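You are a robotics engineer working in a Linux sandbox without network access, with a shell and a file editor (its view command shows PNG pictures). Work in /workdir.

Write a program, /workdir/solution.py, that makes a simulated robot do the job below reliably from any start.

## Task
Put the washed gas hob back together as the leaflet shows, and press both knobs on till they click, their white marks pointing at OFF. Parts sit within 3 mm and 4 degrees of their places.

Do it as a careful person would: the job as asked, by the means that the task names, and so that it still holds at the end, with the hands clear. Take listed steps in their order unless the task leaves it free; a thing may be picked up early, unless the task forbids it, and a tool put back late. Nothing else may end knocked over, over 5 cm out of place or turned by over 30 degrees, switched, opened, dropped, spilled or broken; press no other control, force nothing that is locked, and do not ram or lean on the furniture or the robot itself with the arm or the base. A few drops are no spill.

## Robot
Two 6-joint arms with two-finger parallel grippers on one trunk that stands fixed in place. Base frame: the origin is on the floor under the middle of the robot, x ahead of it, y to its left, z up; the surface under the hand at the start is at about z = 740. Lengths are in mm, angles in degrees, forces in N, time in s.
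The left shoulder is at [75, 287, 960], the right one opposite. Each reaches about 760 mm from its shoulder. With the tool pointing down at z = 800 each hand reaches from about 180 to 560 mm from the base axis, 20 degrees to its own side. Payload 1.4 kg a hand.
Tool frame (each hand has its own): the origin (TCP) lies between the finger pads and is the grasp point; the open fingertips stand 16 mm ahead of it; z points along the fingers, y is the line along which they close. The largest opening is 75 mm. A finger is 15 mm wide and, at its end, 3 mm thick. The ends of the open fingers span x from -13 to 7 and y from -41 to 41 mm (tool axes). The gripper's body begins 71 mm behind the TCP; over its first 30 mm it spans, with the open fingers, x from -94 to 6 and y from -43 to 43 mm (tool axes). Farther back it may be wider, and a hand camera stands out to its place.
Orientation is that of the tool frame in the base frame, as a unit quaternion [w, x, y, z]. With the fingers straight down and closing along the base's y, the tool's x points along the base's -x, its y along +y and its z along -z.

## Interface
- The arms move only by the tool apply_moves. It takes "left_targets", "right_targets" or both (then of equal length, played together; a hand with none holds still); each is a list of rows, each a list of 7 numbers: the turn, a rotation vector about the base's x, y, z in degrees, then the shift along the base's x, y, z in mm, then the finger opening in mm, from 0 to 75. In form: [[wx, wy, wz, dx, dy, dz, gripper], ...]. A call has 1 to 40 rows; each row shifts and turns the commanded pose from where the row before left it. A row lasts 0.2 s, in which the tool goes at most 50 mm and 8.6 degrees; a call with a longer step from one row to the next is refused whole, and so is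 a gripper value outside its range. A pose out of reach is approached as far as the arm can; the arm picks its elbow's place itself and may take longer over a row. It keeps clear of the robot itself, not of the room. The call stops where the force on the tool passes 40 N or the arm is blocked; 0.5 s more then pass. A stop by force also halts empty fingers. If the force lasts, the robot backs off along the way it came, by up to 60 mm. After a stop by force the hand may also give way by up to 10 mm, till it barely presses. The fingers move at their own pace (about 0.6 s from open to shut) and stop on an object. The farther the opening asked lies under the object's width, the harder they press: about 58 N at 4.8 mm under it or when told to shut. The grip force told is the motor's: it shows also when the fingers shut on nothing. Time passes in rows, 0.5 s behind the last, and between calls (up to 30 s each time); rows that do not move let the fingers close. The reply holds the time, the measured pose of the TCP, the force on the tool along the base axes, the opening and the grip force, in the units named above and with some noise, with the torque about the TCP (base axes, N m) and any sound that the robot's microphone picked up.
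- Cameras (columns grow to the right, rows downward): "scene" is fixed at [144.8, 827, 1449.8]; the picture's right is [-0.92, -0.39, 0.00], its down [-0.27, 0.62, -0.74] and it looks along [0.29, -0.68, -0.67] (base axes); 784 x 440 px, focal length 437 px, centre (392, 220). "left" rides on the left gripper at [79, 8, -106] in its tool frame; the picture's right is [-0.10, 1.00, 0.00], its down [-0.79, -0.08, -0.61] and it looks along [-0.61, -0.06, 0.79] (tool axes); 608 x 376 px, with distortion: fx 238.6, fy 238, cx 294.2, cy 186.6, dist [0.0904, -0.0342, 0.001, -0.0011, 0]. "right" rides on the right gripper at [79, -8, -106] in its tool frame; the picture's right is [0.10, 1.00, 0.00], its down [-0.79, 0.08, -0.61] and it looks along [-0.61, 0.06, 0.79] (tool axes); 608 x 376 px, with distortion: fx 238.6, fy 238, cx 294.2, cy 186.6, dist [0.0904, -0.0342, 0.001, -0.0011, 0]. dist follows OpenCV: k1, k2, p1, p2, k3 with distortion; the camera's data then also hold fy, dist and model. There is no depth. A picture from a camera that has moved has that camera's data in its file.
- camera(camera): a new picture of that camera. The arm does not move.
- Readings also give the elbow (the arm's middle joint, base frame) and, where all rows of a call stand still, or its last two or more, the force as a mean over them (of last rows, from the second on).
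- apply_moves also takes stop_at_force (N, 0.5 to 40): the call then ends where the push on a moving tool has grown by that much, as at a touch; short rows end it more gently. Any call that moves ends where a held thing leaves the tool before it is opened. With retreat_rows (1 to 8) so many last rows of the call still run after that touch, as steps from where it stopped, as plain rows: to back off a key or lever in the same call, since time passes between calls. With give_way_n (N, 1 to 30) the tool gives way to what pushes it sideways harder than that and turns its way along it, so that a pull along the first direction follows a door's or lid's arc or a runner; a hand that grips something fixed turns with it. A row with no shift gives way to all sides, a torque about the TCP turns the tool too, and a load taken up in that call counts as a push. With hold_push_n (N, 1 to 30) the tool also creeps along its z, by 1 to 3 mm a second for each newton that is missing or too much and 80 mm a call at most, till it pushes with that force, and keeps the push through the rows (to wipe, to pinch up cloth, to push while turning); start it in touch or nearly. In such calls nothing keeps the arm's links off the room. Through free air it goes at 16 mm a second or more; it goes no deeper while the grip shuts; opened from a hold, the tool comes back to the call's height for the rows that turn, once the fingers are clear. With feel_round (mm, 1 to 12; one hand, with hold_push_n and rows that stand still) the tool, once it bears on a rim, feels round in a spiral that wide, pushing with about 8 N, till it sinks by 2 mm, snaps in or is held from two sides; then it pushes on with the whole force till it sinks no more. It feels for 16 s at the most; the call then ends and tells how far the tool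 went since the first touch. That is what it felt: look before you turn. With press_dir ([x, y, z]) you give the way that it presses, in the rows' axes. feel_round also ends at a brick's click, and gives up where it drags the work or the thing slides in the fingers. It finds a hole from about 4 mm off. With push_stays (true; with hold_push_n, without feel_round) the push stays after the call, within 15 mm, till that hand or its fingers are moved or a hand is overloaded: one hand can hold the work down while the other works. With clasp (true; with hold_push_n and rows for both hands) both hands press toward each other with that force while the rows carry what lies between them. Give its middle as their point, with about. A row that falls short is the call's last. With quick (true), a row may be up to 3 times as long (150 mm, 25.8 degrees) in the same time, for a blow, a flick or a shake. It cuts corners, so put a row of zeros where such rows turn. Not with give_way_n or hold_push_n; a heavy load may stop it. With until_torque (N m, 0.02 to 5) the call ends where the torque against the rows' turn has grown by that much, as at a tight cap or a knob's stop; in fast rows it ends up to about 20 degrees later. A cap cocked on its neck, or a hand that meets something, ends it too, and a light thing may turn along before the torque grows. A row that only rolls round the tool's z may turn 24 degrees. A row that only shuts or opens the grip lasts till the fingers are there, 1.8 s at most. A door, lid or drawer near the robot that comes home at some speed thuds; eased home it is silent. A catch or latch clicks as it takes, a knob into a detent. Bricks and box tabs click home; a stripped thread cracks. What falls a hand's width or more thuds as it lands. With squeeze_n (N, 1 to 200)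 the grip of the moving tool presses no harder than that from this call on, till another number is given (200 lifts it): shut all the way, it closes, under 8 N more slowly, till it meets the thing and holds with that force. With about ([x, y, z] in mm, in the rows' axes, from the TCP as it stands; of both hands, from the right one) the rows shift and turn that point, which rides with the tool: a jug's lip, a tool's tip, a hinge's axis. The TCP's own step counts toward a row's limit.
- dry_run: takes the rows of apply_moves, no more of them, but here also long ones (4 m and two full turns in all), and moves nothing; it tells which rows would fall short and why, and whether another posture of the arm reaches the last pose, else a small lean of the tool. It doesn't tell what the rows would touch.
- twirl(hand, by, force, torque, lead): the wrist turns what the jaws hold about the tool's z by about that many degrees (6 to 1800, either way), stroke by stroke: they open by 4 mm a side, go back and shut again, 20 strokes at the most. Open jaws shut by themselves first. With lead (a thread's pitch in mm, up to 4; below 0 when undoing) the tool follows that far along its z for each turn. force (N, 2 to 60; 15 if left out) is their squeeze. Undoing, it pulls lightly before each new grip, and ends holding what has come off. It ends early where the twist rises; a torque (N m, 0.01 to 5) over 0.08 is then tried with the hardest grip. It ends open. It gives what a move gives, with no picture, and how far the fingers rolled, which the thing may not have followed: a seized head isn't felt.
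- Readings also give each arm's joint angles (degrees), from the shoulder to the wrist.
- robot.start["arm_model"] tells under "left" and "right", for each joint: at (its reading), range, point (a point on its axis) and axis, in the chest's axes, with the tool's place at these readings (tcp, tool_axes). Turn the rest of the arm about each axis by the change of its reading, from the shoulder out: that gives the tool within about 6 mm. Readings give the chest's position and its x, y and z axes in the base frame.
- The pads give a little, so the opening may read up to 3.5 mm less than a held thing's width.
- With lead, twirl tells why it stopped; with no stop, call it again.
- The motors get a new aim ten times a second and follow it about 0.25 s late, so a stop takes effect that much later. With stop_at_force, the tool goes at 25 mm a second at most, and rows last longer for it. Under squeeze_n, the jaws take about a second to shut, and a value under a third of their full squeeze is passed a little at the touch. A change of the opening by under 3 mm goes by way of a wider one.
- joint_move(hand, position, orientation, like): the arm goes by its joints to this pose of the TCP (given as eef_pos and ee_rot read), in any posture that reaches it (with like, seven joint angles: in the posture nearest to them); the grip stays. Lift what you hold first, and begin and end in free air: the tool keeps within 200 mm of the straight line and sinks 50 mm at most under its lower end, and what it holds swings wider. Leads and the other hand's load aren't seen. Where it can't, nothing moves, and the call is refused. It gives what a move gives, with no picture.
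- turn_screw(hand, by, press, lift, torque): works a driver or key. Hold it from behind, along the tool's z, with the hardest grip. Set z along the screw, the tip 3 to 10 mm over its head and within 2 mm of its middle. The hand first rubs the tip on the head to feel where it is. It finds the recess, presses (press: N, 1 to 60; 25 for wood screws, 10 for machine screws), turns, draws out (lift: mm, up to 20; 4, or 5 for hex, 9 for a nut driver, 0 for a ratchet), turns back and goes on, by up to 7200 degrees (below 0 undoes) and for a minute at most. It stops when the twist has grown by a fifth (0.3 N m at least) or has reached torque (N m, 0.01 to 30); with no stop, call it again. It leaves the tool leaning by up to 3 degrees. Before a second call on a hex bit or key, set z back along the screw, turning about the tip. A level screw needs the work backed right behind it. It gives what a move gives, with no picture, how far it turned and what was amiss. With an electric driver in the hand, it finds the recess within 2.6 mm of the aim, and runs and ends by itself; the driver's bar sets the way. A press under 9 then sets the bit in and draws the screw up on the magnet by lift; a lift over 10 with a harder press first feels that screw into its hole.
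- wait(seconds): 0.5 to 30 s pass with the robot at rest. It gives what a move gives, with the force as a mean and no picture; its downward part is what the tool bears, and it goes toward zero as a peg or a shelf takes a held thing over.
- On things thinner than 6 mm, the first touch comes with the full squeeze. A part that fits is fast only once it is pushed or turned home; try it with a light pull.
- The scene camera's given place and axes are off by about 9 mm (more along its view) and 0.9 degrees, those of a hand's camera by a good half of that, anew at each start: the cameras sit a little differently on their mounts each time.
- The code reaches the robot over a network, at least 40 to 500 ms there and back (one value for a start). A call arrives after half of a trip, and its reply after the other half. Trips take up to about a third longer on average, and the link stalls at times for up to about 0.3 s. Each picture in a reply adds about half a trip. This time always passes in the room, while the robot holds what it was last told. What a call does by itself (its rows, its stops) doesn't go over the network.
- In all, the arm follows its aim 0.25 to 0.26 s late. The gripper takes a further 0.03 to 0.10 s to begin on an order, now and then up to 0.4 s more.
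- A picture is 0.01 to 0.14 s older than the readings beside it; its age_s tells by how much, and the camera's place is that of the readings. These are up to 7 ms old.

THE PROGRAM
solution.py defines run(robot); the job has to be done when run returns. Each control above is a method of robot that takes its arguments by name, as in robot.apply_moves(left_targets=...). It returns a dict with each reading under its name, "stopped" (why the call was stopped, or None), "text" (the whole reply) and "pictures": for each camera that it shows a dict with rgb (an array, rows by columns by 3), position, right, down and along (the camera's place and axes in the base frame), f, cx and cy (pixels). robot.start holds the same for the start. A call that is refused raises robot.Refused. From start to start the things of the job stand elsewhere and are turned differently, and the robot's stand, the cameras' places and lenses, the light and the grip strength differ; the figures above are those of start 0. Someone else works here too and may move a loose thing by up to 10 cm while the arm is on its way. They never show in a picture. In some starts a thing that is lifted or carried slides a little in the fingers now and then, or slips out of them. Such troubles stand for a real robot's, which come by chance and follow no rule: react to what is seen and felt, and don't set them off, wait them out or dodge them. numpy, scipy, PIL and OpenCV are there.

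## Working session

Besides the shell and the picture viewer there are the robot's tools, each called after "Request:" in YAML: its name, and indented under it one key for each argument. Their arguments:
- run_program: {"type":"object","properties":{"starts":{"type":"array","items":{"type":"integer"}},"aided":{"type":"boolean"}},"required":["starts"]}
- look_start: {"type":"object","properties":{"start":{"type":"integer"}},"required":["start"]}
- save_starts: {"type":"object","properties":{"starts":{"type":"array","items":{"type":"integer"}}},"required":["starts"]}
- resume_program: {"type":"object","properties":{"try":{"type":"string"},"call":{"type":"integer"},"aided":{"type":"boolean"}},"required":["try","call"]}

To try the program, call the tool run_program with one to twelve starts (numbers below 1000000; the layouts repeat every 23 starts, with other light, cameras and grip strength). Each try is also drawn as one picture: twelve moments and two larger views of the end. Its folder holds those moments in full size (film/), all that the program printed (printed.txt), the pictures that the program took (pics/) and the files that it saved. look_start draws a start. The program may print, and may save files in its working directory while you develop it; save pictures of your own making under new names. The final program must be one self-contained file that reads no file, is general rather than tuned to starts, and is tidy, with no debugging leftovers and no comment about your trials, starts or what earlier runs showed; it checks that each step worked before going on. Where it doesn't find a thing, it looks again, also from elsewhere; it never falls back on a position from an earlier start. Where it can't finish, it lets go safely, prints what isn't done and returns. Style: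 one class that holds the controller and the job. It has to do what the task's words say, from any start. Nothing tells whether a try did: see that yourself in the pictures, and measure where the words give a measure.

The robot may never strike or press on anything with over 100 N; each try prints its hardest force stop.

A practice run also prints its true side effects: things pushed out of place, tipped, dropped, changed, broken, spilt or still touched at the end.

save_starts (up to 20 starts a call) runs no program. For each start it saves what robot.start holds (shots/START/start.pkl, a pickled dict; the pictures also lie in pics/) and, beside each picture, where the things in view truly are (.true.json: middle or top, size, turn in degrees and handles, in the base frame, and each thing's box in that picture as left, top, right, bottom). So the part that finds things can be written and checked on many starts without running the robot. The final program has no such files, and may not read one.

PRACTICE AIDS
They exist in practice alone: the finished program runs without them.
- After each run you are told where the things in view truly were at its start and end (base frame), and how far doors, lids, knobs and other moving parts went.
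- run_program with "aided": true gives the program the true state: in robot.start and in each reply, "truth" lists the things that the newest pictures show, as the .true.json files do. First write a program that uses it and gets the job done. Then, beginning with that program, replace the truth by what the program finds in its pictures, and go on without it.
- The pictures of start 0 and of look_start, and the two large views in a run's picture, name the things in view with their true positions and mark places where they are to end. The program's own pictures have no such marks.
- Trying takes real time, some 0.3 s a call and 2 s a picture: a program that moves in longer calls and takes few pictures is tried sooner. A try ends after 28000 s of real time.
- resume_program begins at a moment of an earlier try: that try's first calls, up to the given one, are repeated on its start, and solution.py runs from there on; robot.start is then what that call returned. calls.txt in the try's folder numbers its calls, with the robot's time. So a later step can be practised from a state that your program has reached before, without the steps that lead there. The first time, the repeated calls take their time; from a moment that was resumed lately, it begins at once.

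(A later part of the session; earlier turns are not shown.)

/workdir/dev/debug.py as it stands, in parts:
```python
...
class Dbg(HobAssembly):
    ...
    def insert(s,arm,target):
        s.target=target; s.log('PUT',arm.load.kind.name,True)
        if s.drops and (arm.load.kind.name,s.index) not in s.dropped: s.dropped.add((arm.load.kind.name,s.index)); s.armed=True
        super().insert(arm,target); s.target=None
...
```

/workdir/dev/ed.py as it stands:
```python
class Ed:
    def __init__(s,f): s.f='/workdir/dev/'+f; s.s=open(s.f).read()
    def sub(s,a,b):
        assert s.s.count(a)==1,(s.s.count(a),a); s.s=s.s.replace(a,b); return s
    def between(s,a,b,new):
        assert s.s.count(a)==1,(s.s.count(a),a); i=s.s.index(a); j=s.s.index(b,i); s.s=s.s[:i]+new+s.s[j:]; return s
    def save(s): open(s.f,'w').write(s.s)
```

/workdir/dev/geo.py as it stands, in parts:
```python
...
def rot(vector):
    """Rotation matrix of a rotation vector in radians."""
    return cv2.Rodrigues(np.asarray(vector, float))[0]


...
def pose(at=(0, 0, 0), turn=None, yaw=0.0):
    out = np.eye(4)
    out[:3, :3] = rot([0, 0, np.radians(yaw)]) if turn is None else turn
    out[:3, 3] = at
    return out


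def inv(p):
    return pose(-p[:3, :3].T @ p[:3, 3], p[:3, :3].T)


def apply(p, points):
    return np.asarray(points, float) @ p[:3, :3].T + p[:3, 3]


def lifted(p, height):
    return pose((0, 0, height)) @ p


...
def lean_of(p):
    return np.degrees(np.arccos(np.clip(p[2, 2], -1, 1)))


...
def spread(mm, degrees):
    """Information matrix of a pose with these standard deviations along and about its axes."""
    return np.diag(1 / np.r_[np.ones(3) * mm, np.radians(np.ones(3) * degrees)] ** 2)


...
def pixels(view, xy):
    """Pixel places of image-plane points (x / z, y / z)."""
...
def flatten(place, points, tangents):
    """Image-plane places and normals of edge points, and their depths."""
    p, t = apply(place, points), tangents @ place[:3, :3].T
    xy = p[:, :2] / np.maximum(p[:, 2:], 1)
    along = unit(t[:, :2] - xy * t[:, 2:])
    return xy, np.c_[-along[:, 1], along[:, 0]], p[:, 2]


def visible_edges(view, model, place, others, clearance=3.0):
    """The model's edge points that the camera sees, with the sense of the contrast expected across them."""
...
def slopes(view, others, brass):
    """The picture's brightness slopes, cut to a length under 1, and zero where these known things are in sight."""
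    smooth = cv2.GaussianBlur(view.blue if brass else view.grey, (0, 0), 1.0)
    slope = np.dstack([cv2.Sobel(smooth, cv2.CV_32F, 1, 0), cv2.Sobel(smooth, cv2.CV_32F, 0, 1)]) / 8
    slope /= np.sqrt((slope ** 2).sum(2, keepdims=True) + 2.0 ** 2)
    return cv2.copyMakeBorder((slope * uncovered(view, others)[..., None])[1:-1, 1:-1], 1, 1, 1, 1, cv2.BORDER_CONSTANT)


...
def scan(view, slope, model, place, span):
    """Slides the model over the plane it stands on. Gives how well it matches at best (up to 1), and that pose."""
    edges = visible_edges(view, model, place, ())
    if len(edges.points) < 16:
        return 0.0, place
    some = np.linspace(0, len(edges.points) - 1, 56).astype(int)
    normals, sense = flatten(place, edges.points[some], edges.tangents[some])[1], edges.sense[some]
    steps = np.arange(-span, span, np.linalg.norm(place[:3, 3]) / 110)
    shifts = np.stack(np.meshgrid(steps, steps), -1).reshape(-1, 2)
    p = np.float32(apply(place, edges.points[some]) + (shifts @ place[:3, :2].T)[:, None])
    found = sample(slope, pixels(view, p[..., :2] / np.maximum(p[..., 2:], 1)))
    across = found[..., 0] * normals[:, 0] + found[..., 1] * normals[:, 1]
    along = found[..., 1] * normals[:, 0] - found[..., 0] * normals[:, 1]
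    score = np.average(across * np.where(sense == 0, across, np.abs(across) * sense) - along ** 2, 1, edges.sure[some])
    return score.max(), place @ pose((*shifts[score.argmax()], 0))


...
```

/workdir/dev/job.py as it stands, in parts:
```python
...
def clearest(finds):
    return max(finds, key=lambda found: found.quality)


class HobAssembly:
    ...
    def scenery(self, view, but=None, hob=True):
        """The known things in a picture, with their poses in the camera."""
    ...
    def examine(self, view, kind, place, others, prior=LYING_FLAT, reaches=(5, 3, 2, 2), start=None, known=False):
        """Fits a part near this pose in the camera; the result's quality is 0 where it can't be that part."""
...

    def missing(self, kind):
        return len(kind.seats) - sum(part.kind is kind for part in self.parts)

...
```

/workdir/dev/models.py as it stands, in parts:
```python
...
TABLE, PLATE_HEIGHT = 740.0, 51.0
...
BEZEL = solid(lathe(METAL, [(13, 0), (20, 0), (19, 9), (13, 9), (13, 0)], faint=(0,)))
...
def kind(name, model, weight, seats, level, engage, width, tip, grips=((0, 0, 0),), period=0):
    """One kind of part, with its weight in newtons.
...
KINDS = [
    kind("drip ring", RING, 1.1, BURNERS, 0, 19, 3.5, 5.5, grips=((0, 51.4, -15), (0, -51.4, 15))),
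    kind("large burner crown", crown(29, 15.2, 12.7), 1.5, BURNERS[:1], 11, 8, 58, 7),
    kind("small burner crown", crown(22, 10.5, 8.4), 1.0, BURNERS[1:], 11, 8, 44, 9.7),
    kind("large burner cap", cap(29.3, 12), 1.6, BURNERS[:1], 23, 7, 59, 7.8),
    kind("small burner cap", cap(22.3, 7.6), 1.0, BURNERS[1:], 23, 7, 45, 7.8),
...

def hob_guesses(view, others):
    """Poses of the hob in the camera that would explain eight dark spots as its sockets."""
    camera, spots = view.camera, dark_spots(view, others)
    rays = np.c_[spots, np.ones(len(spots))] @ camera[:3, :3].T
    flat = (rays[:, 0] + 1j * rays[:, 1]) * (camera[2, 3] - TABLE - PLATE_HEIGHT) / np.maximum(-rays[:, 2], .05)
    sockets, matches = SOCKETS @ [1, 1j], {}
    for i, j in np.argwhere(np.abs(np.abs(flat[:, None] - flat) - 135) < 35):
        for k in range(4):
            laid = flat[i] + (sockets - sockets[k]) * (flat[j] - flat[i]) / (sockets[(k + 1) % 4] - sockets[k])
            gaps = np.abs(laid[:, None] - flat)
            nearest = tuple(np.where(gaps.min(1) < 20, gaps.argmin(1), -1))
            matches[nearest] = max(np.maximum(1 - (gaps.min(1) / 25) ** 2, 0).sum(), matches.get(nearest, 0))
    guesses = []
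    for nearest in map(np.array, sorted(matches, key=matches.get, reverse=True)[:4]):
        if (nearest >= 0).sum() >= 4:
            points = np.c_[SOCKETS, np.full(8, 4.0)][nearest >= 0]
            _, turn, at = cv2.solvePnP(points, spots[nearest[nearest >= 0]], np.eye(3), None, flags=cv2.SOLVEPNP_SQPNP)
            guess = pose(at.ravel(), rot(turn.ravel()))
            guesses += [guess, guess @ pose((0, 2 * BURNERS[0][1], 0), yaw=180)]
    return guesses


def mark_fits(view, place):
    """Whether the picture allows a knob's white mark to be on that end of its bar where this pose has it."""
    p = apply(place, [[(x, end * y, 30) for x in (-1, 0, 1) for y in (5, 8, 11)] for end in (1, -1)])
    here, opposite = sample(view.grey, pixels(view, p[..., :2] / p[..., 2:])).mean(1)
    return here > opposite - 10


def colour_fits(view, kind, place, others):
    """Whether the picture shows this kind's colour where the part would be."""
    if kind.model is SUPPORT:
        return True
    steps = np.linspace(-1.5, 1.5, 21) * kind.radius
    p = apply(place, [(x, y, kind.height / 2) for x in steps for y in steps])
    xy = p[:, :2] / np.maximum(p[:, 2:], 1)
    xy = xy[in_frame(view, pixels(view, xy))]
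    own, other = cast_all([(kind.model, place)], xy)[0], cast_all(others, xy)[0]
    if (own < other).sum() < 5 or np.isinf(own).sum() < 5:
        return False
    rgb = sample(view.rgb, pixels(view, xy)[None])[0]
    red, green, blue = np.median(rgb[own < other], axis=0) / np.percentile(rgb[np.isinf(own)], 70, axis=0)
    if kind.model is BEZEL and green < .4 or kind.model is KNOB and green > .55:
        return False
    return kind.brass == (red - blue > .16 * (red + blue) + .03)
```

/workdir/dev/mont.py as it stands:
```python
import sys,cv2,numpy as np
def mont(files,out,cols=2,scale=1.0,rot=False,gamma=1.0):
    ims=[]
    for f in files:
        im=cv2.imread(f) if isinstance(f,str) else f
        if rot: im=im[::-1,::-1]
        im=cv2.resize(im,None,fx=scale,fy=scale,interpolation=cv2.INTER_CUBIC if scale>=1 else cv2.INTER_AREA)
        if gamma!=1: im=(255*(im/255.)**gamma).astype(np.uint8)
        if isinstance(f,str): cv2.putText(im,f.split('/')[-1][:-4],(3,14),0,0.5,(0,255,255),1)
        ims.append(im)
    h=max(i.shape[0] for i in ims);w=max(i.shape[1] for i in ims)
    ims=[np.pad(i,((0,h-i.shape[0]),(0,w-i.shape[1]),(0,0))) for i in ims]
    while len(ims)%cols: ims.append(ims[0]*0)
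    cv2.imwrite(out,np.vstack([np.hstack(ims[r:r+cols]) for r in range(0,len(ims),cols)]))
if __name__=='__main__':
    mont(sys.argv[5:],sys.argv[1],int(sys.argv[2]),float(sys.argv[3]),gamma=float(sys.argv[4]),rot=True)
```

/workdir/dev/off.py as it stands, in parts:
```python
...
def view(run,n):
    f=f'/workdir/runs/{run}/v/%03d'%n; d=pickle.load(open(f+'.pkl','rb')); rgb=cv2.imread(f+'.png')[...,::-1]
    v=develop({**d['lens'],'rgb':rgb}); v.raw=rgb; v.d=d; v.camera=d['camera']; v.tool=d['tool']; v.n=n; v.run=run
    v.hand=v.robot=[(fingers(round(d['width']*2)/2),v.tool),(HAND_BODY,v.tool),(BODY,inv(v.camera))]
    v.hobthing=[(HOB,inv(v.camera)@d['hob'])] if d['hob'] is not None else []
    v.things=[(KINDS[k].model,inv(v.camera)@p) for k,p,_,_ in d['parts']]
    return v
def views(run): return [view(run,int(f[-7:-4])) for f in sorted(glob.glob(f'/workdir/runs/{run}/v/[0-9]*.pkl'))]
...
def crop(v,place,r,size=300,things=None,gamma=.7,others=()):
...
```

```bash
cd /workdir && grep -c SLID runs/04[1-7]*/log.txt | grep -v ":0"; for f in runs/04[3-7]*/log.txt; do awk -v f=$f '/PLAN/{p=$4" "$5} /SLID/{print f, p, $0}' $f | cut -c6-130; done | head -70
```

```text
runs/041_start109/log.txt:5
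runs/041_start35/log.txt:8
runs/041_start86/log.txt:5
runs/042_start25/log.txt:2
runs/042_start27/log.txt:18
runs/043_start202/log.txt:4
runs/043_start203/log.txt:2
runs/043_start204/log.txt:2
runs/043_start205/log.txt:3
runs/043_start206/log.txt:3
runs/043_start207/log.txt:3
runs/043_start208/log.txt:7
runs/043_start209/log.txt:4
runs/043_start210/log.txt:1
runs/043_start211/log.txt:9
runs/044_start208/log.txt:5
runs/046_start301/log.txt:2
runs/046_start304/log.txt:4
runs/046_start306/log.txt:6
runs/047_start310/log.txt:3
runs/047_start311/log.txt:1
runs/047_start312/log.txt:2
runs/047_start313/log.txt:2
runs/047_start314/log.txt:5
runs/047_start315/log.txt:3
runs/047_start316/log.txt:3
runs/047_start317/log.txt:6
runs/047_start318/log.txt:2
runs/047_start319/log.txt:1
runs/047_start320/log.txt:1
runs/047_start321/log.txt:1
043_start202/log.txt drip ring 62 172   load q 0.10 0.55 SLID [1.5 0.5 4.3 | -2.9 -1.1 0.0] 
043_start202/log.txt large burner 163 376   load q 0.56 0.69 SLID [-0.7 0.3 -0.2 | 0.7 0.7 0.0] off [0.1 0.7 13.1 | 1.1 -0.4 
043_start202/log.txt small burner 182 418   load q 0.65 0.83 SLID [-0.3 -0.6 0.6 | -2.1 0.7 0.0] off [0.3 0.3 34.6 | -1.9 0.5
043_start202/log.txt small burner 184 421   load q 0.57 0.73 SLID [0.1 0.6 -0.5 | -0.1 0.5 -0.0] off [-0.0 3.0 13.2 | 0.5 0.2
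043_start203/log.txt drip ring 62 192   load q 0.05 0.52 SLID [3.5 1.4 3.3 | -2.5 -1.2 -0.0] 
043_start203/log.txt small burner 151 402   load q 0.68 0.80 SLID [0.3 0.4 -0.2 | -1.3 -0.3 -0.0] off [2.4 1.7 34.9 | -0.8 -0
043_start204/log.txt small burner 117 282   load q 0.38 0.61 SLID [-0.3 -0.6 0.3 | 2.7 -1.0 0.0] off [0.7 1.2 0.9 | 3.3 -1.1 
043_start204/log.txt small burner 185 402   load q 0.00 0.70 SLID [0.9 0.9 3.8 | 1.1 -0.8 0.0] off [1.2 1.1 3.5 | 1.0 -0.7 -0
043_start205/log.txt drip ring 72 195   load q 0.18 0.75 SLID [1.5 -0.0 3.4 | -3.7 -0.7 0.0] 
043_start205/log.txt large burner 176 416   load q 0.42 0.57 SLID [-1.5 0.3 -0.7 | 0.6 1.3 0.0] off [0.6 -0.3 -0.1 | 0.6 1.2 
043_start205/log.txt small burner 198 462   load q 0.36 0.70 SLID [0.7 0.2 -0.7 | 0.5 -1.9 0.0] 
043_start206/log.txt drip ring 40 137   load q 0.14 0.71 SLID [3.3 1.2 2.3 | -1.9 -0.6 -0.0] 
043_start206/log.txt small burner 120 319   load q 0.58 0.80 SLID [-0.8 -1.5 -0.1 | 1.6 1.1 -0.0] off [-0.5 -0.4 0.4 | 0.9 0.
043_start206/log.txt small burner 155 400   load q 0.45 0.78 SLID [-1.5 -0.9 -0.2 | -1.5 2.5 -0.0] off [0.4 0.9 34.0 | -1.4 1
043_start207/log.txt drip ring 62 168   load q 0.34 0.68 SLID [2.1 -0.4 2.2 | -2.5 0.6 -0.0] 
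043_start207/log.txt small burner 112 272   load q 0.60 0.88 SLID [-0.7 1.4 0.4 | -1.0 -0.1 -0.0] off [-0.6 -0.4 0.5 | -0.7 0
043_start207/log.txt small burner 150 339   load q 0.31 0.64 SLID [-0.6 0.1 -0.5 | 0.7 1.5 -0.0] off [0.2 -2.2 16.4 | -0.4 0.
043_start208/log.txt drip ring 40 120   load q 0.09 0.85 SLID [4.8 2.4 3.2 | -3.5 -1.2 -0.0] 
043_start208/log.txt large burner 112 257   load q 0.65 0.77 SLID [-0.4 0.5 0.3 | -1.3 0.7 0.0] off [0.4 -0.5 0.7 | -1.4 0.9 
043_start208/log.txt small burner 227 467   load q 0.63 0.79 SLID [-0.0 -0.7 0.6 | 0.6 0.9 0.0] off [-0.3 4.3 20.4 | 2.0 0.9 
043_start208/log.txt large burner 257 516   load q 0.36 0.55 SLID [1.0 -0.5 -2.7 | -0.6 -1.0 -0.0] 
043_start208/log.txt large burner 259 523   load q 0.36 0.83 SLID [-1.5 0.6 2.3 | 0.9 1.4 -0.0] off [0.6 -1.8 40.6 | 0.6 0.5 
043_start208/log.txt large burner 263 528   load q 0.42 0.60 SLID [0.2 0.1 -0.5 | 1.7 0.1 0.0] off [1.8 -0.8 -0.8 | 1.6 0.0 0
043_start208/log.txt small burner 278 557   load q 0.58 0.71 SLID [-0.0 0.1 -0.8 | -1.3 1.8 -0.0] 
043_start209/log.txt small burner 145 328   load q 0.46 0.67 SLID [-0.6 -0.8 0.4 | 0.9 -1.3 0.0] off [0.1 -1.0 1.2 | 0.7 -1.0
043_start209/log.txt large burner 170 377   load q 0.33 0.54 SLID [0.0 -0.2 -1.8 | -0.1 2.1 0.0] off [1.4 -1.1 -1.0 | -0.0 1.
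043_start209/log.txt small burner 191 417   load q 0.50 0.79 SLID [-0.1 0.2 -0.4 | -1.2 1.1 0.0] off [0.4 0.4 13.8 | -0.6 0.7
043_start209/log.txt knob bezel 308 631   load q 0.67 0.79 SLID [-0.4 -0.0 0.3 | 0.2 0.3 0.0] off [0.6 0.7 -0.2 | -0.0 0.4 0.
043_start210/log.txt drip ring 68 169   load q 0.13 0.66 SLID [3.1 -1.3 2.2 | -2.3 1.1 -0.0] 
043_start211/log.txt drip ring 40 122   load q 0.43 0.57 SLID [1.4 0.6 2.9 | 2.6 1.2 0.0] 
043_start211/log.txt drip ring 62 172   load q 0.22 0.63 SLID [1.6 0.0 3.5 | -3.1 -0.3 0.0] off [-1.3 -3.5 46.6 | -2.9 -0.0 -
043_start211/log.txt small burner 191 407   load q 0.11 0.58 SLID [0.3 0.9 2.6 | 7.0 -1.7 -0.0] off [1.7 3.4 16.4 | 7.9 -2.0 
043_start211/log.txt small burner 212 438   load q 0.00 0.53 SLID [0.1 1.1 0.3 | 4.9 -0.7 0.0] off [-6.5 -9.5 14.6 | 6.1 -0.9
043_start211/log.txt small burner 227 462   load q 0.27 0.52 SLID [0.3 -0.8 -0.3 | -4.9 0.1 0.0] off [-7.5 -35.1 14.9 | -3.7 
043_start211/log.txt small burner 229 465   load q 0.00 0.54 SLID [0.1 1.0 0.4 | 5.0 -1.0 0.0] off [-5.3 -8.8 14.1 | 6.2 -1.2
043_start211/log.txt small burner 237 477   load q 0.34 0.55 SLID [0.1 -1.3 0.1 | -4.9 0.2 -0.0] off [-9.0 -36.1 13.3 | -4.1 
043_start211/log.txt small burner 239 480   load q 0.34 0.56 SLID [0.2 1.2 0.4 | 5.8 -1.1 0.0] off [-4.4 -13.8 18.1 | 6.9 -1.
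043_start211/log.txt small burner 265 519   load q 0.32 0.52 SLID [0.1 0.1 -1.8 | -1.1 0.4 -0.0] off [-7.9 -37.8 12.9 | -0.2 
044_start208/log.txt drip ring 40 120   load q 0.25 0.84 SLID [2.4 0.5 3.2 | -3.9 -1.4 0.0] 
044_start208/log.txt large burner 127 278   load q 0.65 0.86 SLID [0.0 0.6 -0.4 | 1.2 -0.2 -0.0] off [-0.1 -0.6 5.1 | 0.9 -0.
044_start208/log.txt large burner 186 385   load q 0.59 0.86 SLID [-0.7 0.6 -0.4 | 1.3 0.7 -0.0] off [1.5 -0.8 14.6 | 0.6 -0.
044_start208/log.txt small burner 201 415   load q 0.49 0.79 SLID [0.4 0.2 -0.7 | -0.9 1.8 0.0] 
044_start208/log.txt small burner 221 450   load q 0.55 0.90 SLID [-0.4 -0.8 -0.2 | -2.2 0.8 0.0] off [0.6 0.8 15.5 | -1.4 0.
046_start301/log.txt drip ring 79 200   load q 0.24 0.70 SLID [3.4 -3.7 1.3 | -2.3 1.4 0.0] off [2.8 -4.8 49.8 | -2.6 1.5 -0.
046_start301/log.txt large burner 171 374   load q 0.21 0.52 SLID [-0.5 -0.0 -1.6 | 0.7 2.8 0.0] off [1.4 -0.4 -1.0 | 0.4 1.6
046_start304/log.txt drip ring 42 140   load q 0.11 0.77 SLID [3.0 0.3 3.7 | 3.9 0.1 0.0] 
046_start304/log.txt small burner 134 348   load q 0.43 0.79 SLID [-0.6 -0.2 -0.6 | 0.1 0.8 0.0] off [1.3 0.1 0.4 | 0.2 0.4 0
046_start304/log.txt large burner 162 408   load q 0.24 0.90 SLID [0.5 -0.0 -2.3 | -0.2 0.0 0.0] off [2.2 3.9 34.7 | 0.2 -0.5
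046_start304/log.txt small burner 188 460   load q 0.14 0.53 SLID [-0.3 0.2 -0.9 | 2.0 1.6 -0.0] off [1.0 -1.4 -0.6 | 1.9 1.0
046_start306/log.txt drip ring 40 127   load q 0.10 0.51 SLID [2.3 1.1 2.6 | 2.6 1.4 -0.0] 
046_start306/log.txt drip ring 64 174   load q 0.23 0.61 SLID [2.5 -0.6 3.1 | -2.2 1.2 0.0] 
046_start306/log.txt small burner 118 293   load q 0.48 0.63 SLID [-0.3 -0.2 -0.1 | 1.0 -0.2 0.0] off [0.1 0.6 1.1 | 0.8 -0.5
046_start306/log.txt large burner 136 335   load q 0.46 0.77 SLID [1.3 -1.1 1.6 | -2.5 -3.1 0.0] off [1.4 3.0 17.3 | -1.3 -3.
046_start306/log.txt small burner 157 385   load q 0.56 0.69 SLID [0.6 -0.2 -0.0 | 0.6 -3.6 -0.0] off [-0.1 -0.5 34.7 | 0.4 -
046_start306/log.txt small burner 165 396   load q 0.32 0.54 SLID [-2.4 -0.7 -1.7 | -0.7 2.2 0.0] off [-2.3 0.5 -0.7 | -0.7 1
047_start310/log.txt drip ring 40 140   load q 0.20 0.68 SLID [1.9 0.8 2.6 | -2.6 -1.7 0.0] 
047_start310/log.txt small burner 145 390   load q 0.50 0.75 SLID [-0.8 -1.3 -0.5 | 0.4 -1.1 -0.0] off [0.3 -0.0 0.3 | 0.4 -0
047_start310/log.txt small burner 193 507   load q 0.40 0.82 SLID [-0.6 0.7 -0.3 | 1.6 1.3 0.0] off [2.1 -0.8 17.1 | 1.2 0.6 
047_start311/log.txt drip ring 61 161   load q 0.12 0.60 SLID [3.0 0.4 3.1 | 3.4 0.2 -0.0] 
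047_start312/log.txt large burner 141 360   load q 0.49 0.71 SLID [-0.1 0.6 -0.4 | 1.7 -0.3 -0.0] off [0.9 -0.4 -0.3 | 1.0 -1
047_start312/log.txt small burner 158 402   load q 0.33 0.75 SLID [-0.6 0.3 -0.7 | 0.3 2.4 -0.0] off [2.2 -1.3 13.7 | -0.2 1.
047_start313/log.txt large burner 95 261   load q 0.56 0.71 SLID [-0.2 0.2 0.6 | -0.7 0.2 0.0] off [0.1 -1.0 17.7 | -1.3 -0.0
047_start313/log.txt pan support 216 526   load q 0.60 0.76 SLID [-2.0 -0.1 -5.7 | -0.0 5.1 -0.3] off [-1.2 -0.1 -5.2 | -0.0 
047_start314/log.txt drip ring 42 143   load q 0.41 0.59 SLID [1.3 0.3 2.9 | 3.3 -0.0 -0.0] 
047_start314/log.txt drip ring 66 198   load q 0.07 0.58 SLID [3.5 0.1 4.2 | -3.2 -1.3 -0.0] 
047_start314/log.txt large burner 95 272   load q 0.35 0.84 SLID [-0.4 0.6 -1.9 | -0.6 -0.6 -0.0] off [-1.7 -3.0 34.2 | -1.2 
047_start314/log.txt small burner 133 352   load q 0.65 0.85 SLID [-0.4 -0.2 0.9 | 1.3 -0.8 -0.0] off [2.2 1.1 20.1 | 2.0 -1.
047_start314/log.txt small burner 176 455   load q 0.31 0.74 SLID [-0.2 -0.2 -0.4 | -1.7 0.7 -0.0] off [2.3 3.4 14.5 | -0.5 0
047_start315/log.txt small burner 121 291   load q 0.50 0.73 SLID [-0.2 -0.1 -0.6 | 1.0 -0.6 -0.0] off [0.7 1.3 0.2 | 0.8 -0.
047_start315/log.txt small burner 157 363   load q 0.73 0.86 SLID [-0.7 -0.1 -0.2 | -0.2 1.7 0.0] 
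```

```bash
cd /workdir && cat dev/off.py; sed -n '/SEARCH drip/,$p' runs/047_start311/log.txt | grep -E "look" | head -3; sed -n '/SEARCH drip/,$p' runs/047_start321/log.txt | grep look | head -3; nproc; grep -E "DROP|found|TROUBLE" runs/042_*/log.txt | cut -c6-140 | head -50
```

```text
"""Offline access to the views that debug.py saved."""
import sys,glob,pickle; sys.path.insert(0,'/workdir/dev')
from job import *
from util import draw,fitsize,bundle
from mont import mont
np.set_printoptions(precision=2,suppress=True,linewidth=200)
def view(run,n):
    f=f'/workdir/runs/{run}/v/%03d'%n; d=pickle.load(open(f+'.pkl','rb')); rgb=cv2.imread(f+'.png')[...,::-1]
    v=develop({**d['lens'],'rgb':rgb}); v.raw=rgb; v.d=d; v.camera=d['camera']; v.tool=d['tool']; v.n=n; v.run=run
    v.hand=v.robot=[(fingers(round(d['width']*2)/2),v.tool),(HAND_BODY,v.tool),(BODY,inv(v.camera))]
    v.hobthing=[(HOB,inv(v.camera)@d['hob'])] if d['hob'] is not None else []
    v.things=[(KINDS[k].model,inv(v.camera)@p) for k,p,_,_ in d['parts']]
    return v
def views(run): return [view(run,int(f[-7:-4])) for f in sorted(glob.glob(f'/workdir/runs/{run}/v/[0-9]*.pkl'))]
def state(run,i=0): return pickle.load(open(sorted(glob.glob(f'/workdir/runs/{run}/v/state*.pkl'),key=lambda f:int(f.split('state')[-1][:-4]))[i],'rb'))
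def crop(v,place,r,size=300,things=None,gamma=.7,others=()):
    uv=pixels(v,place[:2,3]/place[2,3]); s=r*240/place[2,3]+5; k=size/(2*s)
    im=(255*np.clip(v.rgb/200,0,1)**gamma).astype('u1')[...,::-1].copy()
    A=np.array([[-k,0,size/2+k*uv[0]],[0,-k,size/2+k*uv[1]]]); im=cv2.warpAffine(im,A,(size,size),flags=cv2.INTER_CUBIC)
    for i,(m,p) in enumerate(things or []):
        e=visible_edges(v,m,p,list(others)+[t for j,t in enumerate(things) if j!=i])
        if len(e.points):
            for q,sn in zip(pixels(v,flatten(p,e.points,e.tangents)[0])@A[:,:2].T+A[:,2],e.sense): cv2.circle(im,(int(q[0]*8),int(q[1]*8)),9,(0,255,0) if sn else (255,0,255),-1,shift=3)
    cv2.putText(im,str(v.n),(3,14),0,.5,(0,255,255),1); return im
67 174 look 26 left hob 0.86 529 innov [0.3 -0.8 -0.8 | 0.1 -0.0 0.0]
69 179 look 27 left hob 0.83 196 innov [0.3 -0.1 0.1 | 0.1 0.0 -0.0]
71 184 look 28 left hob 0.84 589 innov [-0.5 0.3 0.0 | -0.0 -0.1 -0.1]
48 148 look 19 left hob 0.86 637 innov [-0.1 -0.6 0.2 | 0.1 0.0 0.0]
50 152 look 20 left hob 0.84 550 innov [-0.1 0.2 -0.5 | 0.0 -0.1 -0.1]
52 156 look 21 left hob 0.85 662 innov [-0.1 0.2 0.5 | -0.1 0.1 -0.0]
2
042_start25/log.txt:31 75   found large burner cap [440.5 240.  739.4] yaw -0 q 0.90
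042_start25/log.txt:31 75   found pan support [708.  286.8 739.7] yaw -10 q 0.89
042_start25/log.txt:31 75   found pan support [ 708.8 -351.2  740.1] yaw -10 q 0.89
042_start25/log.txt:31 75   found hob knob [ 580.5 -444.2  739.2] yaw 68 q 0.87
042_start25/log.txt:31 75   found hob knob [430.3 -17.7 739.1] yaw -155 q 0.84
042_start25/log.txt:31 75   found small burner crown [382.4  86.4 739.7] yaw -0 q 0.83
042_start25/log.txt:31 75   found knob bezel [ 386.3 -117.2  739.7] yaw -0 q 0.82
042_start25/log.txt:31 75   found knob bezel [ 404.3 -193.6  740. ] yaw 0 q 0.81
042_start25/log.txt:31 75   found small burner cap [ 469.7 -296.   739.9] yaw 0 q 0.80
042_start25/log.txt:31 75   found large burner crown [ 353.8 -290.5  739.8] yaw 0 q 0.75
042_start25/log.txt:31 75   found drip ring [438.3 379.5 739.8] yaw -0 q 0.63
042_start25/log.txt:31 75   found drip ring [ 438.4 -445.7  739.8] yaw -0 q 0.59
042_start25/log.txt:43 127 DROP drip ring 0.17 [435.4 377.7 842.2]
042_start25/log.txt:45 130 TROUBLE dropped on purpose
042_start25/log.txt:49 136   found drip ring [434.7 377.5 739.7] yaw -0 q 0.67
042_start25/log.txt:82 199 DROP drip ring 0.09 [ 435.9 -446.3  797.9]
042_start25/log.txt:84 201 TROUBLE dropped on purpose
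042_start25/log.txt:88 208   found drip ring [ 437.8 -447.   739.5] yaw -0 q 0.52
042_start25/log.txt:125 281 DROP large burner crown 0.27 [ 367.  -282.   847.5]
042_start25/log.txt:127 284 TROUBLE dropped on purpose
042_start25/log.txt:134 302   found large burner crown [ 382.3 -288.4  739.7] yaw 0 q 0.75
042_start25/log.txt:191 390 DROP small burner crown 0.21 [383.6  82.2 842.6]
042_start25/log.txt:193 392 TROUBLE dropped on purpose
042_start25/log.txt:198 409   found small burner crown [431.2  96.7 739.7] yaw -0 q 0.70
042_start25/log.txt:205 428 TROUBLE the small burner crown is not where it was
042_start25/log.txt:211 447   found small burner crown [430.2  97.7 739.5] yaw 0 q 0.68
042_start25/log.txt:218 467 TROUBLE the small burner crown is not where it was
042_start25/log.txt:224 485   found small burner crown [429.9  97.9 739.6] yaw -0 q 0.69
042_start25/log.txt:231 506 TROUBLE the small burner crown is not where it was
042_start25/log.txt:237 524   found small burner crown [429.9  97.8 739.7] yaw -0 q 0.70
042_start25/log.txt:242 535 TROUBLE the small burner crown is not where it was
042_start25/log.txt:246 543   found small burner crown [429.9  97.8 739.6] yaw -0 q 0.68
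042_start25/log.txt:250 560 TROUBLE the small burner crown is not where it was
042_start25/log.txt:256 578   found small burner crown [430.3  97.9 739.5] yaw 0 q 0.70
042_start25/log.txt:263 600 TROUBLE the small burner crown is not where it was
042_start25/log.txt:269 618   found small burner crown [430.2  97.7 739.6] yaw 0 q 0.67
042_start25/log.txt:271 624 TROUBLE the small burner crown is not where it was
042_start25/log.txt:275 632   found small burner crown [430.6  97.3 739.5] yaw 0 q 0.62
042_start25/log.txt:277 639 TROUBLE the small burner crown is not where it was
042_start25/log.txt:281 647   found small burner crown [430.6  97.8 739.5] yaw 0 q 0.67
042_start25/log.txt:285 665 TROUBLE the small burner crown is not where it was
042_start25/log.txt:291 683   found small burner crown [430.7  97.5 739.5] yaw -0 q 0.58
042_start25/log.txt:301 709 TROUBLE the fingers closed to 0.0 mm on the small burner crown
042_start25/log.txt:307 728   found small burner crown [440.3  98.4 739.4] yaw 0 q 0.48
042_start25/log.txt:311 745 TROUBLE the small burner crown is not where it was
042_start25/log.txt:317 764   found small burner crown [440.4  98.7 739.5] yaw 0 q 0.47
042_start25/log.txt:319 771 TROUBLE the small burner crown is not where it was
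042_start25/log.txt:323 779   found small burner crown [440.5  98.4 739.4] yaw 0 q 0.48
042_start25/log.txt:327 797 TROUBLE the small burner crown is not where it was
042_start27/log.txt:31 84   found hob knob [302.2 -39.9 740. ] yaw 96 q 0.88
```

```bash
cd /workdir && python3 - <<'E'
import sys; sys.path.insert(0,'dev')
from off import *
ims=[]
for run,ns in (('047_start311',(26,27,28)),('047_start321',(19,20,21))):
    row=[]
    for n in ns:
        v=view(run,n); im=(255*np.clip(v.rgb/200,0,1)**.7).astype('u1')[::-1,::-1,::-1].copy(); row.append(im[60:,60:540])
    ims.append(np.hstack(row))
cv2.imwrite('/tmp/p.png',np.vstack(ims))
E
grep -E "DROP|TROUBLE" runs/042_start27/log.txt | cut -c1-120 | head -30
```

```text
41 135 DROP drip ring 0.26 [299.8 365.  851.4]
43 137 TROUBLE dropped on purpose
84 218 DROP drip ring 0.13 [ 331.8 -414.3  811.1]
86 221 TROUBLE dropped on purpose
124 306 DROP large burner crown 0.26 [ 287.  -295.6  851.7]
126 309 TROUBLE dropped on purpose
180 467 DROP small burner crown 0.14 [329.3 237.2 826.5]
182 470 TROUBLE dropped on purpose
241 584 TROUBLE the small burner crown does not go down into its place
264 628 TROUBLE the fingers closed to 0.0 mm on the small burner crown
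337 762 TROUBLE the small burner crown does not go down into its place
386 868 DROP large burner cap 0.04 [315.2 132.1 774.8]
388 871 TROUBLE dropped on purpose
422 942 DROP small burner cap 0.26 [ 282.8 -219.4  853.6]
424 945 TROUBLE dropped on purpose
498 1070 TROUBLE the small burner cap does not go down into its place
565 1196 TROUBLE the small burner cap does not go down into its place
636 1324 TROUBLE the small burner cap does not go down into its place
701 1443 TROUBLE the small burner cap does not go down into its place
773 1576 TROUBLE the small burner cap does not go down into its place
839 1695 TROUBLE the small burner cap does not go down into its place
901 1812 TROUBLE the small burner cap does not go down into its place
989 1958 TROUBLE the small burner cap does not go down into its place
1046 2060 TROUBLE the small burner cap does not go down into its place
1107 2178 TROUBLE the small burner cap does not go down into its place
1184 2320 TROUBLE the small burner cap does not go down into its place
1248 2446 TROUBLE the small burner cap does not go down into its place
1304 2558 TROUBLE the small burner cap does not go down into its place
```

View /tmp/p.png

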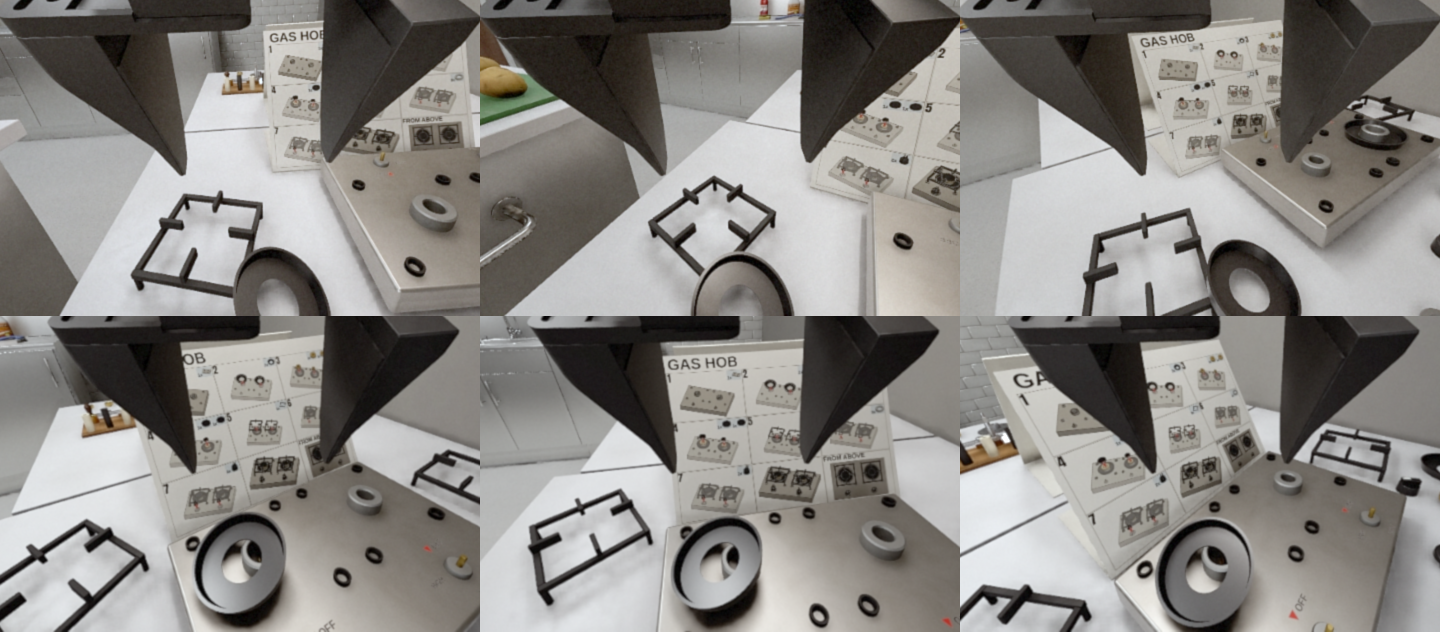

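```bash
cd /workdir/dev && cp job.py job_v5.py && cp geo.py geo_v5.py && cp models.py models_v5.py && cp arm.py arm_v5.py && cat survtest.py && PYTHONPATH=. python3 - <<'E'
from ed import Ed
e=Ed('geo.py')
e.sub('"""Slides the model over the plane it stands on. Gives','"""Slides the model over a level plane. Gives')
e.sub("""    shifts = np.stack(np.meshgrid(steps, steps), -1).reshape(-1, 2)
    p = np.float32(apply(place, edges.points[some]) + (shifts @ place[:3, :2].T)[:, None])
""","""    shifts = np.stack(np.meshgrid(steps, steps), -1).reshape(-1, 2) @ view.camera[:2, :3]
    p = np.float32(apply(place, edges.points[some])) + np.float32(shifts)[:, None]
""")
e.sub("return score.max(), place @ pose((*shifts[score.argmax()], 0))","return score.max(), pose(shifts[score.argmax()]) @ place")
e.save()
E
cat > /tmp/loc.py <<'E'
import sys,time; sys.path.insert(0,'/workdir/dev')
from off import *
class J(HobAssembly):
    def __init__(s): pass
def setup(run,ns):
    vs=[view(run,n) for n in ns]; j=J(); d=vs[0].d
    j.hob=d['hob']; j.front=j.hob@pose(yaw=0 if j.hob[0,1]>0 else 180)
    j.parts=[SimpleNamespace(kind=KINDS[k],place=p,seat=s,flat=s is None,quality=1) for k,p,l,s in d['parts']]
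    for v in vs: v.arm=SimpleNamespace(load=None)
    return j,vs
def truth(vs,kind,near):
    T=[t for v in vs for t in v.d['truth'] if t['name']==kind.name]
    return min(T,key=lambda t:np.hypot(*(np.array(t['centre'])-near)[:2])) if T else None
E
python3 - <<'E'
import sys; sys.path.insert(0,'/tmp')
from loc import *
j,vs=setup('047_start321',(19,20,21)); v=vs[0]; k=KINDS[0]
sl=slopes(v,v.robot,False); p=inv(v.camera)@pose((560,80,800))
t=time.time()
for i in range(20): scan(v,sl,k.model,p,80)
print((time.time()-t)/20, sl.dtype, type(v.dist), v.f.dtype)
t=time.time()
for i in range(20): visible_edges(v,k.model,p,())
print((time.time()-t)/20)
t=time.time()
for i in range(5): j.examine(v,k,p,j.scenery(v))
print((time.time()-t)/5)
E
```

```text
"""Offline: the survey's finds against the truth, for saved runs."""
import sys; sys.path.insert(0,'/workdir/dev')
from off import *
import re
cv2.setNumThreads(1)
for run in sys.argv[1:]:
    log=open(f'/workdir/runs/{run}/log.txt').read().split('found')[0]
    looks=re.findall(r'look (\d+) (\w+)',log)
    ns=[int(n) for side in ('left','right') for n,_ in [l for l in looks if l[1]==side][-3:]]
    vs=[view(run,n) for n in ns]
    s=HobAssembly.__new__(HobAssembly); s.parts=[]; s.wall=-460; s.hob=vs[-1].d['hob']; s.front=s.hob@pose(yaw=0 if s.hob[0,1]>0 else 180)
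    T={}
    for n,_ in looks:
        for t in pickle.load(open(f'/workdir/runs/{run}/v/%03d.pkl'%int(n),'rb'))['truth'] or []: T[(t['name'],round(t['centre'][0]/15),round(t['centre'][1]/15))]=t
    H=[pose(t['centre'],yaw=t['yaw']) for t in T.values() if t['name']=='gas hob'][0]
    for v in vs: v.arm=SimpleNamespace(load=None)
    s.collect(vs,KINDS); bad=[]
    for p in s.parts:
        at=apply(H@inv(s.hob),p.place[:3,3]); d=min([np.hypot(*(at-t['centre'])[:2]) for t in T.values() if t['name']==p.kind.name]+[999])
        if d>10: bad.append((p.kind.name,round(d),round(p.quality,2)))
    print(run,'missing',[k.name for k in KINDS if s.missing(k)],'bad',bad,'minq %.2f'%min(p.quality for p in s.parts),flush=True)
0.012202036380767823 float32 <class 'numpy.ndarray'> float64
0.0012369513511657714
0.04005413055419922
```

```bash
cd /workdir/dev && PYTHONPATH=. python3 - <<'E'
from ed import Ed
e=Ed('models.py')
e.sub('''def hob_guesses(view, others):''','''def underside(kind, place):
    """How high the lowest point of a part at this pose is."""
    return apply(place, kind.model.points)[:, 2].min()


def tumbles(kind):
    """The ways in which a part may come to lie after a fall, as poses that stand on the origin."""
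    step, most = (12, 48) if kind.radius > 50 else (22.5, 90 if kind.model is BEZEL else 180)
    for lean in np.radians(np.arange(0, most + 1, step)):
        for way in np.linspace(0, 2 * np.pi, int(360 * np.sin(lean) / step) + 1, endpoint=False):
            for yaw in {0: [0], 90: range(-40, 50, 10), 360: range(0, 180, 45)}[kind.period]:
                place = pose(turn=rot([lean * np.cos(way), lean * np.sin(way), 0])) @ pose(-kind.model.centre, yaw=yaw)
                yield lifted(place, -underside(kind, place))


def hob_guesses(view, others):''')
e.sub("    return here > opposite - 10\n","    return here > opposite - 10 or inv(place)[2, 3] < 50\n")
e.sub("""    p = apply(place, [(x, y, kind.height / 2) for x in steps for y in steps])
""","""    p = apply(place, kind.model.centre) + [(x, y, 0) for x in steps for y in steps]
""")
e.save()
e=Ed('job.py')
e.sub('''    def missing(self, kind):''','''    def measure(self, views, kind, place):
        """Fits a part that may lie anyhow to several pictures at once, beginning at this pose."""
        infos, qualities = np.zeros((len(views), 6, 6)), np.zeros(len(views))
        for reaches in ((8, 5, 3), (5, 3, 2), (2, 2)):
            for i, view in enumerate(views):
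                prior = spread(12, 12) + (infos.sum(0) - infos[i]) / 2
                found = self.examine(view, kind, inv(view.camera) @ place, self.scenery(view), prior, reaches)
                place, infos[i], qualities[i] = view.camera @ found.place, found.info, found.quality
            if qualities.max() < .35:
                break
        return SimpleNamespace(kind=kind, place=place, seat=None, quality=qualities.mean())

    def fallen(self, views, kind, near):
        """The poses, upright or not, in which the first of these pictures best shows a part close to this point."""
        view = views[0]
        slope = slopes(view, view.robot, kind.brass)
        for model, place in self.scenery(view)[len(view.robot):]:
            edges = visible_edges(view, model, place, ())
            for u, v in pixels(view, flatten(place, edges.points, edges.tangents)[0]):
                cv2.circle(slope, (round(u), round(v)), 2, 0, -1)
        finds = [scan(view, slope, kind.model, inv(view.camera) @ pose((*near[:2], TABLE + level)) @ place, 80)
                 for place in tumbles(kind) for level in np.array([0, .5, 1, 1.5]) * PLATE_HEIGHT]
        return [view.camera @ place for _, place in sorted(finds, key=lambda find: -find[0])[:14]]

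    def missing(self, kind):''')
e.save()
E
grep -A14 "DROP small burner crown" ../runs/042_start25/log.txt | grep -E "look|SEARCH";  grep -A14 "DROP small burner crown" ../runs/042_start27/log.txt | grep -E "look|SEARCH"
cat >> /tmp/loc.py <<'E'
def test(run,ns,ki,near,show=4):
    j,vs=setup(run,ns); k=KINDS[ki]; near=np.array(near,float)
    j.parts=[p for p in j.parts if not(p.kind is k and p.seat is None and np.hypot(*(p.place[:2,3]-near[:2]))<70)]
    t=time.time(); g=j.fallen(vs,k,near); t1=time.time(); F=[j.measure(vs,k,p) for p in g]
    T=truth(vs,k,near); print(run,k.name,'%.1f+%.1fs'%(t1-t,time.time()-t1),T and (T['centre'],T['tilt']))
    for i in sorted(range(len(F)),key=lambda i:-F[i].quality)[:show]:
        f=F[i]; print('  #%d q %.2f'%(i,f.quality),apply(f.place,(0,0,k.height/2)),'lean %.0f'%lean_of(f.place),'under %.1f'%underside(k,f.place))
    return j,vs,F
E
python3 - <<'E'
import sys; sys.path.insert(0,'/tmp')
from loc import *
test('047_start321',(19,20,21),0,(564,78))
test('047_start311',(28,26,27),0,(581,329))
test('047_start311',(26,27,28),0,(581,329))
E
```

```text
195 396 SEARCH small burner crown [385.3  84.1 848.2]
198 409 look 71 left hob 0.87 609 innov [0.2 -0.6 0.1 | 0.1 0.0 0.1]
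184 473 SEARCH small burner crown [331.  240.8 833. ]
188 488 look 66 left hob 0.89 602 innov [-0.4 0.8 0.2 | -0.1 -0.1 -0.3]Traceback (most recent call last):
  File "<stdin>", line 3, in <module>
  File "/tmp/loc.py", line 18, in test
    T=truth(vs,k,near); print(run,k.name,'%.1f+%.1fs'%(t1-t,time.time()-t1),T and (T['centre'],T['tilt']))
  File "/tmp/loc.py", line 13, in truth
    return min(T,key=lambda t:np.hypot(*(np.array(t['centre'])-near)[:2])) if T else None
           ~~~^^^^^^^^^^^^^^^^^^^^^^^^^^^^^^^^^^^^^^^^^^^^^^^^^^^^^^^^^^^^
  File "/tmp/loc.py", line 13, in <lambda>
    return min(T,key=lambda t:np.hypot(*(np.array(t['centre'])-near)[:2])) if T else None
                                         ~~~~~~~~~~~~~~~~~~~~~^~~~~
ValueError: operands could not be broadcast together with shapes (3,) (2,) 
```

```bash
cd /workdir/dev && sed -i "s/np.hypot(\*(np.array(t\['centre'\])-near)\[:2\])/np.hypot(*(np.array(t['centre'])[:2]-near[:2]))/" /tmp/loc.py && python3 - <<'E'
import sys; sys.path.insert(0,'/tmp')
from loc import *
test('047_start321',(19,20,21),0,(564,78))
test('047_start311',(28,26,27),0,(581,329))
test('047_start311',(26,27,28),0,(581,329))
E
grep -E "SEARCH|look" ../runs/042_start25/log.txt | grep -A1 "SEARCH small burner crown" | cut -c1-70 | head -24
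```

```text
047_start321 drip ring 3.7+2.9s ([569.0, 101.0, 813.0], 17)
  #11 q 0.51 [560.7  105.39 813.34] lean 17 under 790.7
  #3 q 0.51 [560.7  105.39 813.36] lean 17 under 790.7
  #8 q 0.36 [559.03 105.45 807.59] lean 25 under 778.5
  #13 q 0.32 [551.69 108.99 814.05] lean 28 under 783.0
047_start311 drip ring 3.7+2.6s ([546.0, 300.0, 766.0], 21)
  #8 q 0.79 [547.   306.24 766.9 ] lean 20 under 741.3
  #12 q 0.79 [547.03 306.25 766.86] lean 21 under 741.1
  #4 q 0.79 [547.11 306.28 766.71] lean 21 under 740.9
  #3 q 0.78 [547.   306.23 766.84] lean 21 under 741.0
047_start311 drip ring 3.4+2.4s ([546.0, 300.0, 766.0], 21)
  #8 q 0.78 [546.93 306.23 766.82] lean 21 under 740.8
  #7 q 0.77 [547.04 306.24 766.38] lean 21 under 740.3
  #6 q 0.77 [547.   306.23 766.44] lean 21 under 740.3
  #0 q 0.77 [546.98 306.28 766.75] lean 21 under 740.7
195 396 SEARCH small burner crown [385.3  84.1 848.2]
198 409 look 71 left hob 0.87 609 innov [0.2 -0.6 0.1 | 0.1 0.0 0.1]
--
207 432 SEARCH small burner crown [425.8  93.5 739.3]
211 447 look 74 left hob 0.90 367 innov [0.2 0.6 0.2 | -0.2 -0.0 -0.2]
--
220 471 SEARCH small burner crown [422.3  93.1 739.6]
224 485 look 77 left hob 0.90 368 innov [0.0 -0.3 0.1 | 0.0 -0.0 0.0]
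--
233 510 SEARCH small burner crown [420.4  97.1 739.4]
237 524 look 80 left hob 0.90 372 innov [0.1 0.1 0.2 | -0.0 0.0 -0.0]
--
244 539 SEARCH small burner crown [426.2  94.6 739.3]
246 543 look 83 left hob 0.91 379 innov [0.2 0.2 0.1 | -0.0 -0.0 -0.0]
--
252 564 SEARCH small burner crown [429.9  97.8 739.6]
256 578 look 85 left hob 0.91 391 innov [0.0 -0.4 -0.1 | 0.1 -0.0 0.1]
--
265 603 SEARCH small burner crown [425.5  94.  739.2]
269 618 look 88 left hob 0.89 376 innov [0.1 0.2 0.2 | -0.0 0.0 -0.0]
--
273 628 SEARCH small burner crown [430.2  97.7 739.6]
275 632 look 90 left hob 0.91 395 innov [0.2 0.6 0.1 | -0.1 0.0 -0.1]
--
```

```bash
cd /workdir/dev && python3 - <<'E'
import sys; sys.path.insert(0,'/tmp')
from loc import *
j,vs,F=test('047_start321',(19,20,21),0,(564,78),14)
k=KINDS[0]; f=clearest(F); ims=[]
for v in vs:
    p=inv(v.camera)@f.place
    e=j.examine(v,k,p,j.scenery(v),LYING_ANYHOW); print('%.2f %.2f %d %d'%(e.quality,e.share,e.count,e.seen), scan(v,slopes(v,v.robot,False),k.model,p,6)[0])
    ims.append(crop(v,p@pose((0,0,8)),75,420,[(k.model,p)],others=v.hand+v.hobthing))
cv2.imwrite('/tmp/p.png',np.hstack(ims))
test('047_start321',(20,21,19),0,(564,78))
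test('047_start321',(21,19,20),0,(564,78))
test('042_start25',(71,74,77),2,(385,84))
E
```

```text
047_start321 drip ring 3.5+2.8s ([569.0, 101.0, 813.0], 17)
  #11 q 0.51 [560.7  105.39 813.34] lean 17 under 790.7
  #3 q 0.51 [560.7  105.39 813.36] lean 17 under 790.7
  #8 q 0.36 [559.03 105.45 807.59] lean 25 under 778.5
  #13 q 0.32 [551.69 108.99 814.05] lean 28 under 783.0
  #10 q 0.32 [553.12 104.31 809.84] lean 22 under 783.3
  #0 q 0.32 [551.34 109.2  814.63] lean 27 under 783.8
  #7 q 0.30 [561.35 101.39 801.15] lean 29 under 769.2
  #6 q 0.28 [553.18 110.41 816.59] lean 27 under 785.7
  #1 q 0.26 [543.38 108.43 835.66] lean 50 under 791.0
  #2 q 0.26 [558.23 102.04 803.64] lean 41 under 763.6
  #4 q 0.24 [560.99 101.78 801.38] lean 43 under 760.5
  #5 q 0.24 [551.02 116.7  829.45] lean 43 under 788.5
  #12 q 0.24 [534.54 123.08 860.25] lean 52 under 814.4
  #9 q 0.21 [517.93 125.38 853.3 ] lean 38 under 815.1
0.56 0.56 246 373 0.3602726039566699
0.50 0.50 235 371 0.4067235423867681
0.48 0.48 228 368 0.3669044531808013
047_start321 drip ring 3.3+2.0s ([569.0, 101.0, 813.0], 17)
  #6 q 0.51 [560.8  105.37 813.27] lean 17 under 790.7
  #7 q 0.39 [559.7  105.83 809.18] lean 17 under 786.0
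  #12 q 0.32 [565.31 102.21 798.52] lean 7 under 784.6
  #2 q 0.30 [553.6  101.72 810.23] lean 21 under 784.5
047_start321 drip ring 3.4+3.3s ([569.0, 101.0, 813.0], 17)
  #2 q 0.51 [560.8  105.37 813.19] lean 17 under 790.6
  #11 q 0.51 [560.75 105.4  813.26] lean 17 under 790.7
  #10 q 0.51 [560.73 105.42 813.25] lean 17 under 790.6
  #3 q 0.51 [560.77 105.4  813.25] lean 17 under 790.7
042_start25 small burner crown 3.9+2.4s ([420.0, 93.0, 749.0], 180)
  #5 q 0.87 [433.05  95.84 744.05] lean 6 under 733.5
  #2 q 0.86 [433.82  95.51 742.84] lean 5 under 732.5
  #3 q 0.85 [434.4   95.22 741.45] lean 3 under 731.5
  #1 q 0.85 [434.45  95.17 741.34] lean 3 under 731.4
```

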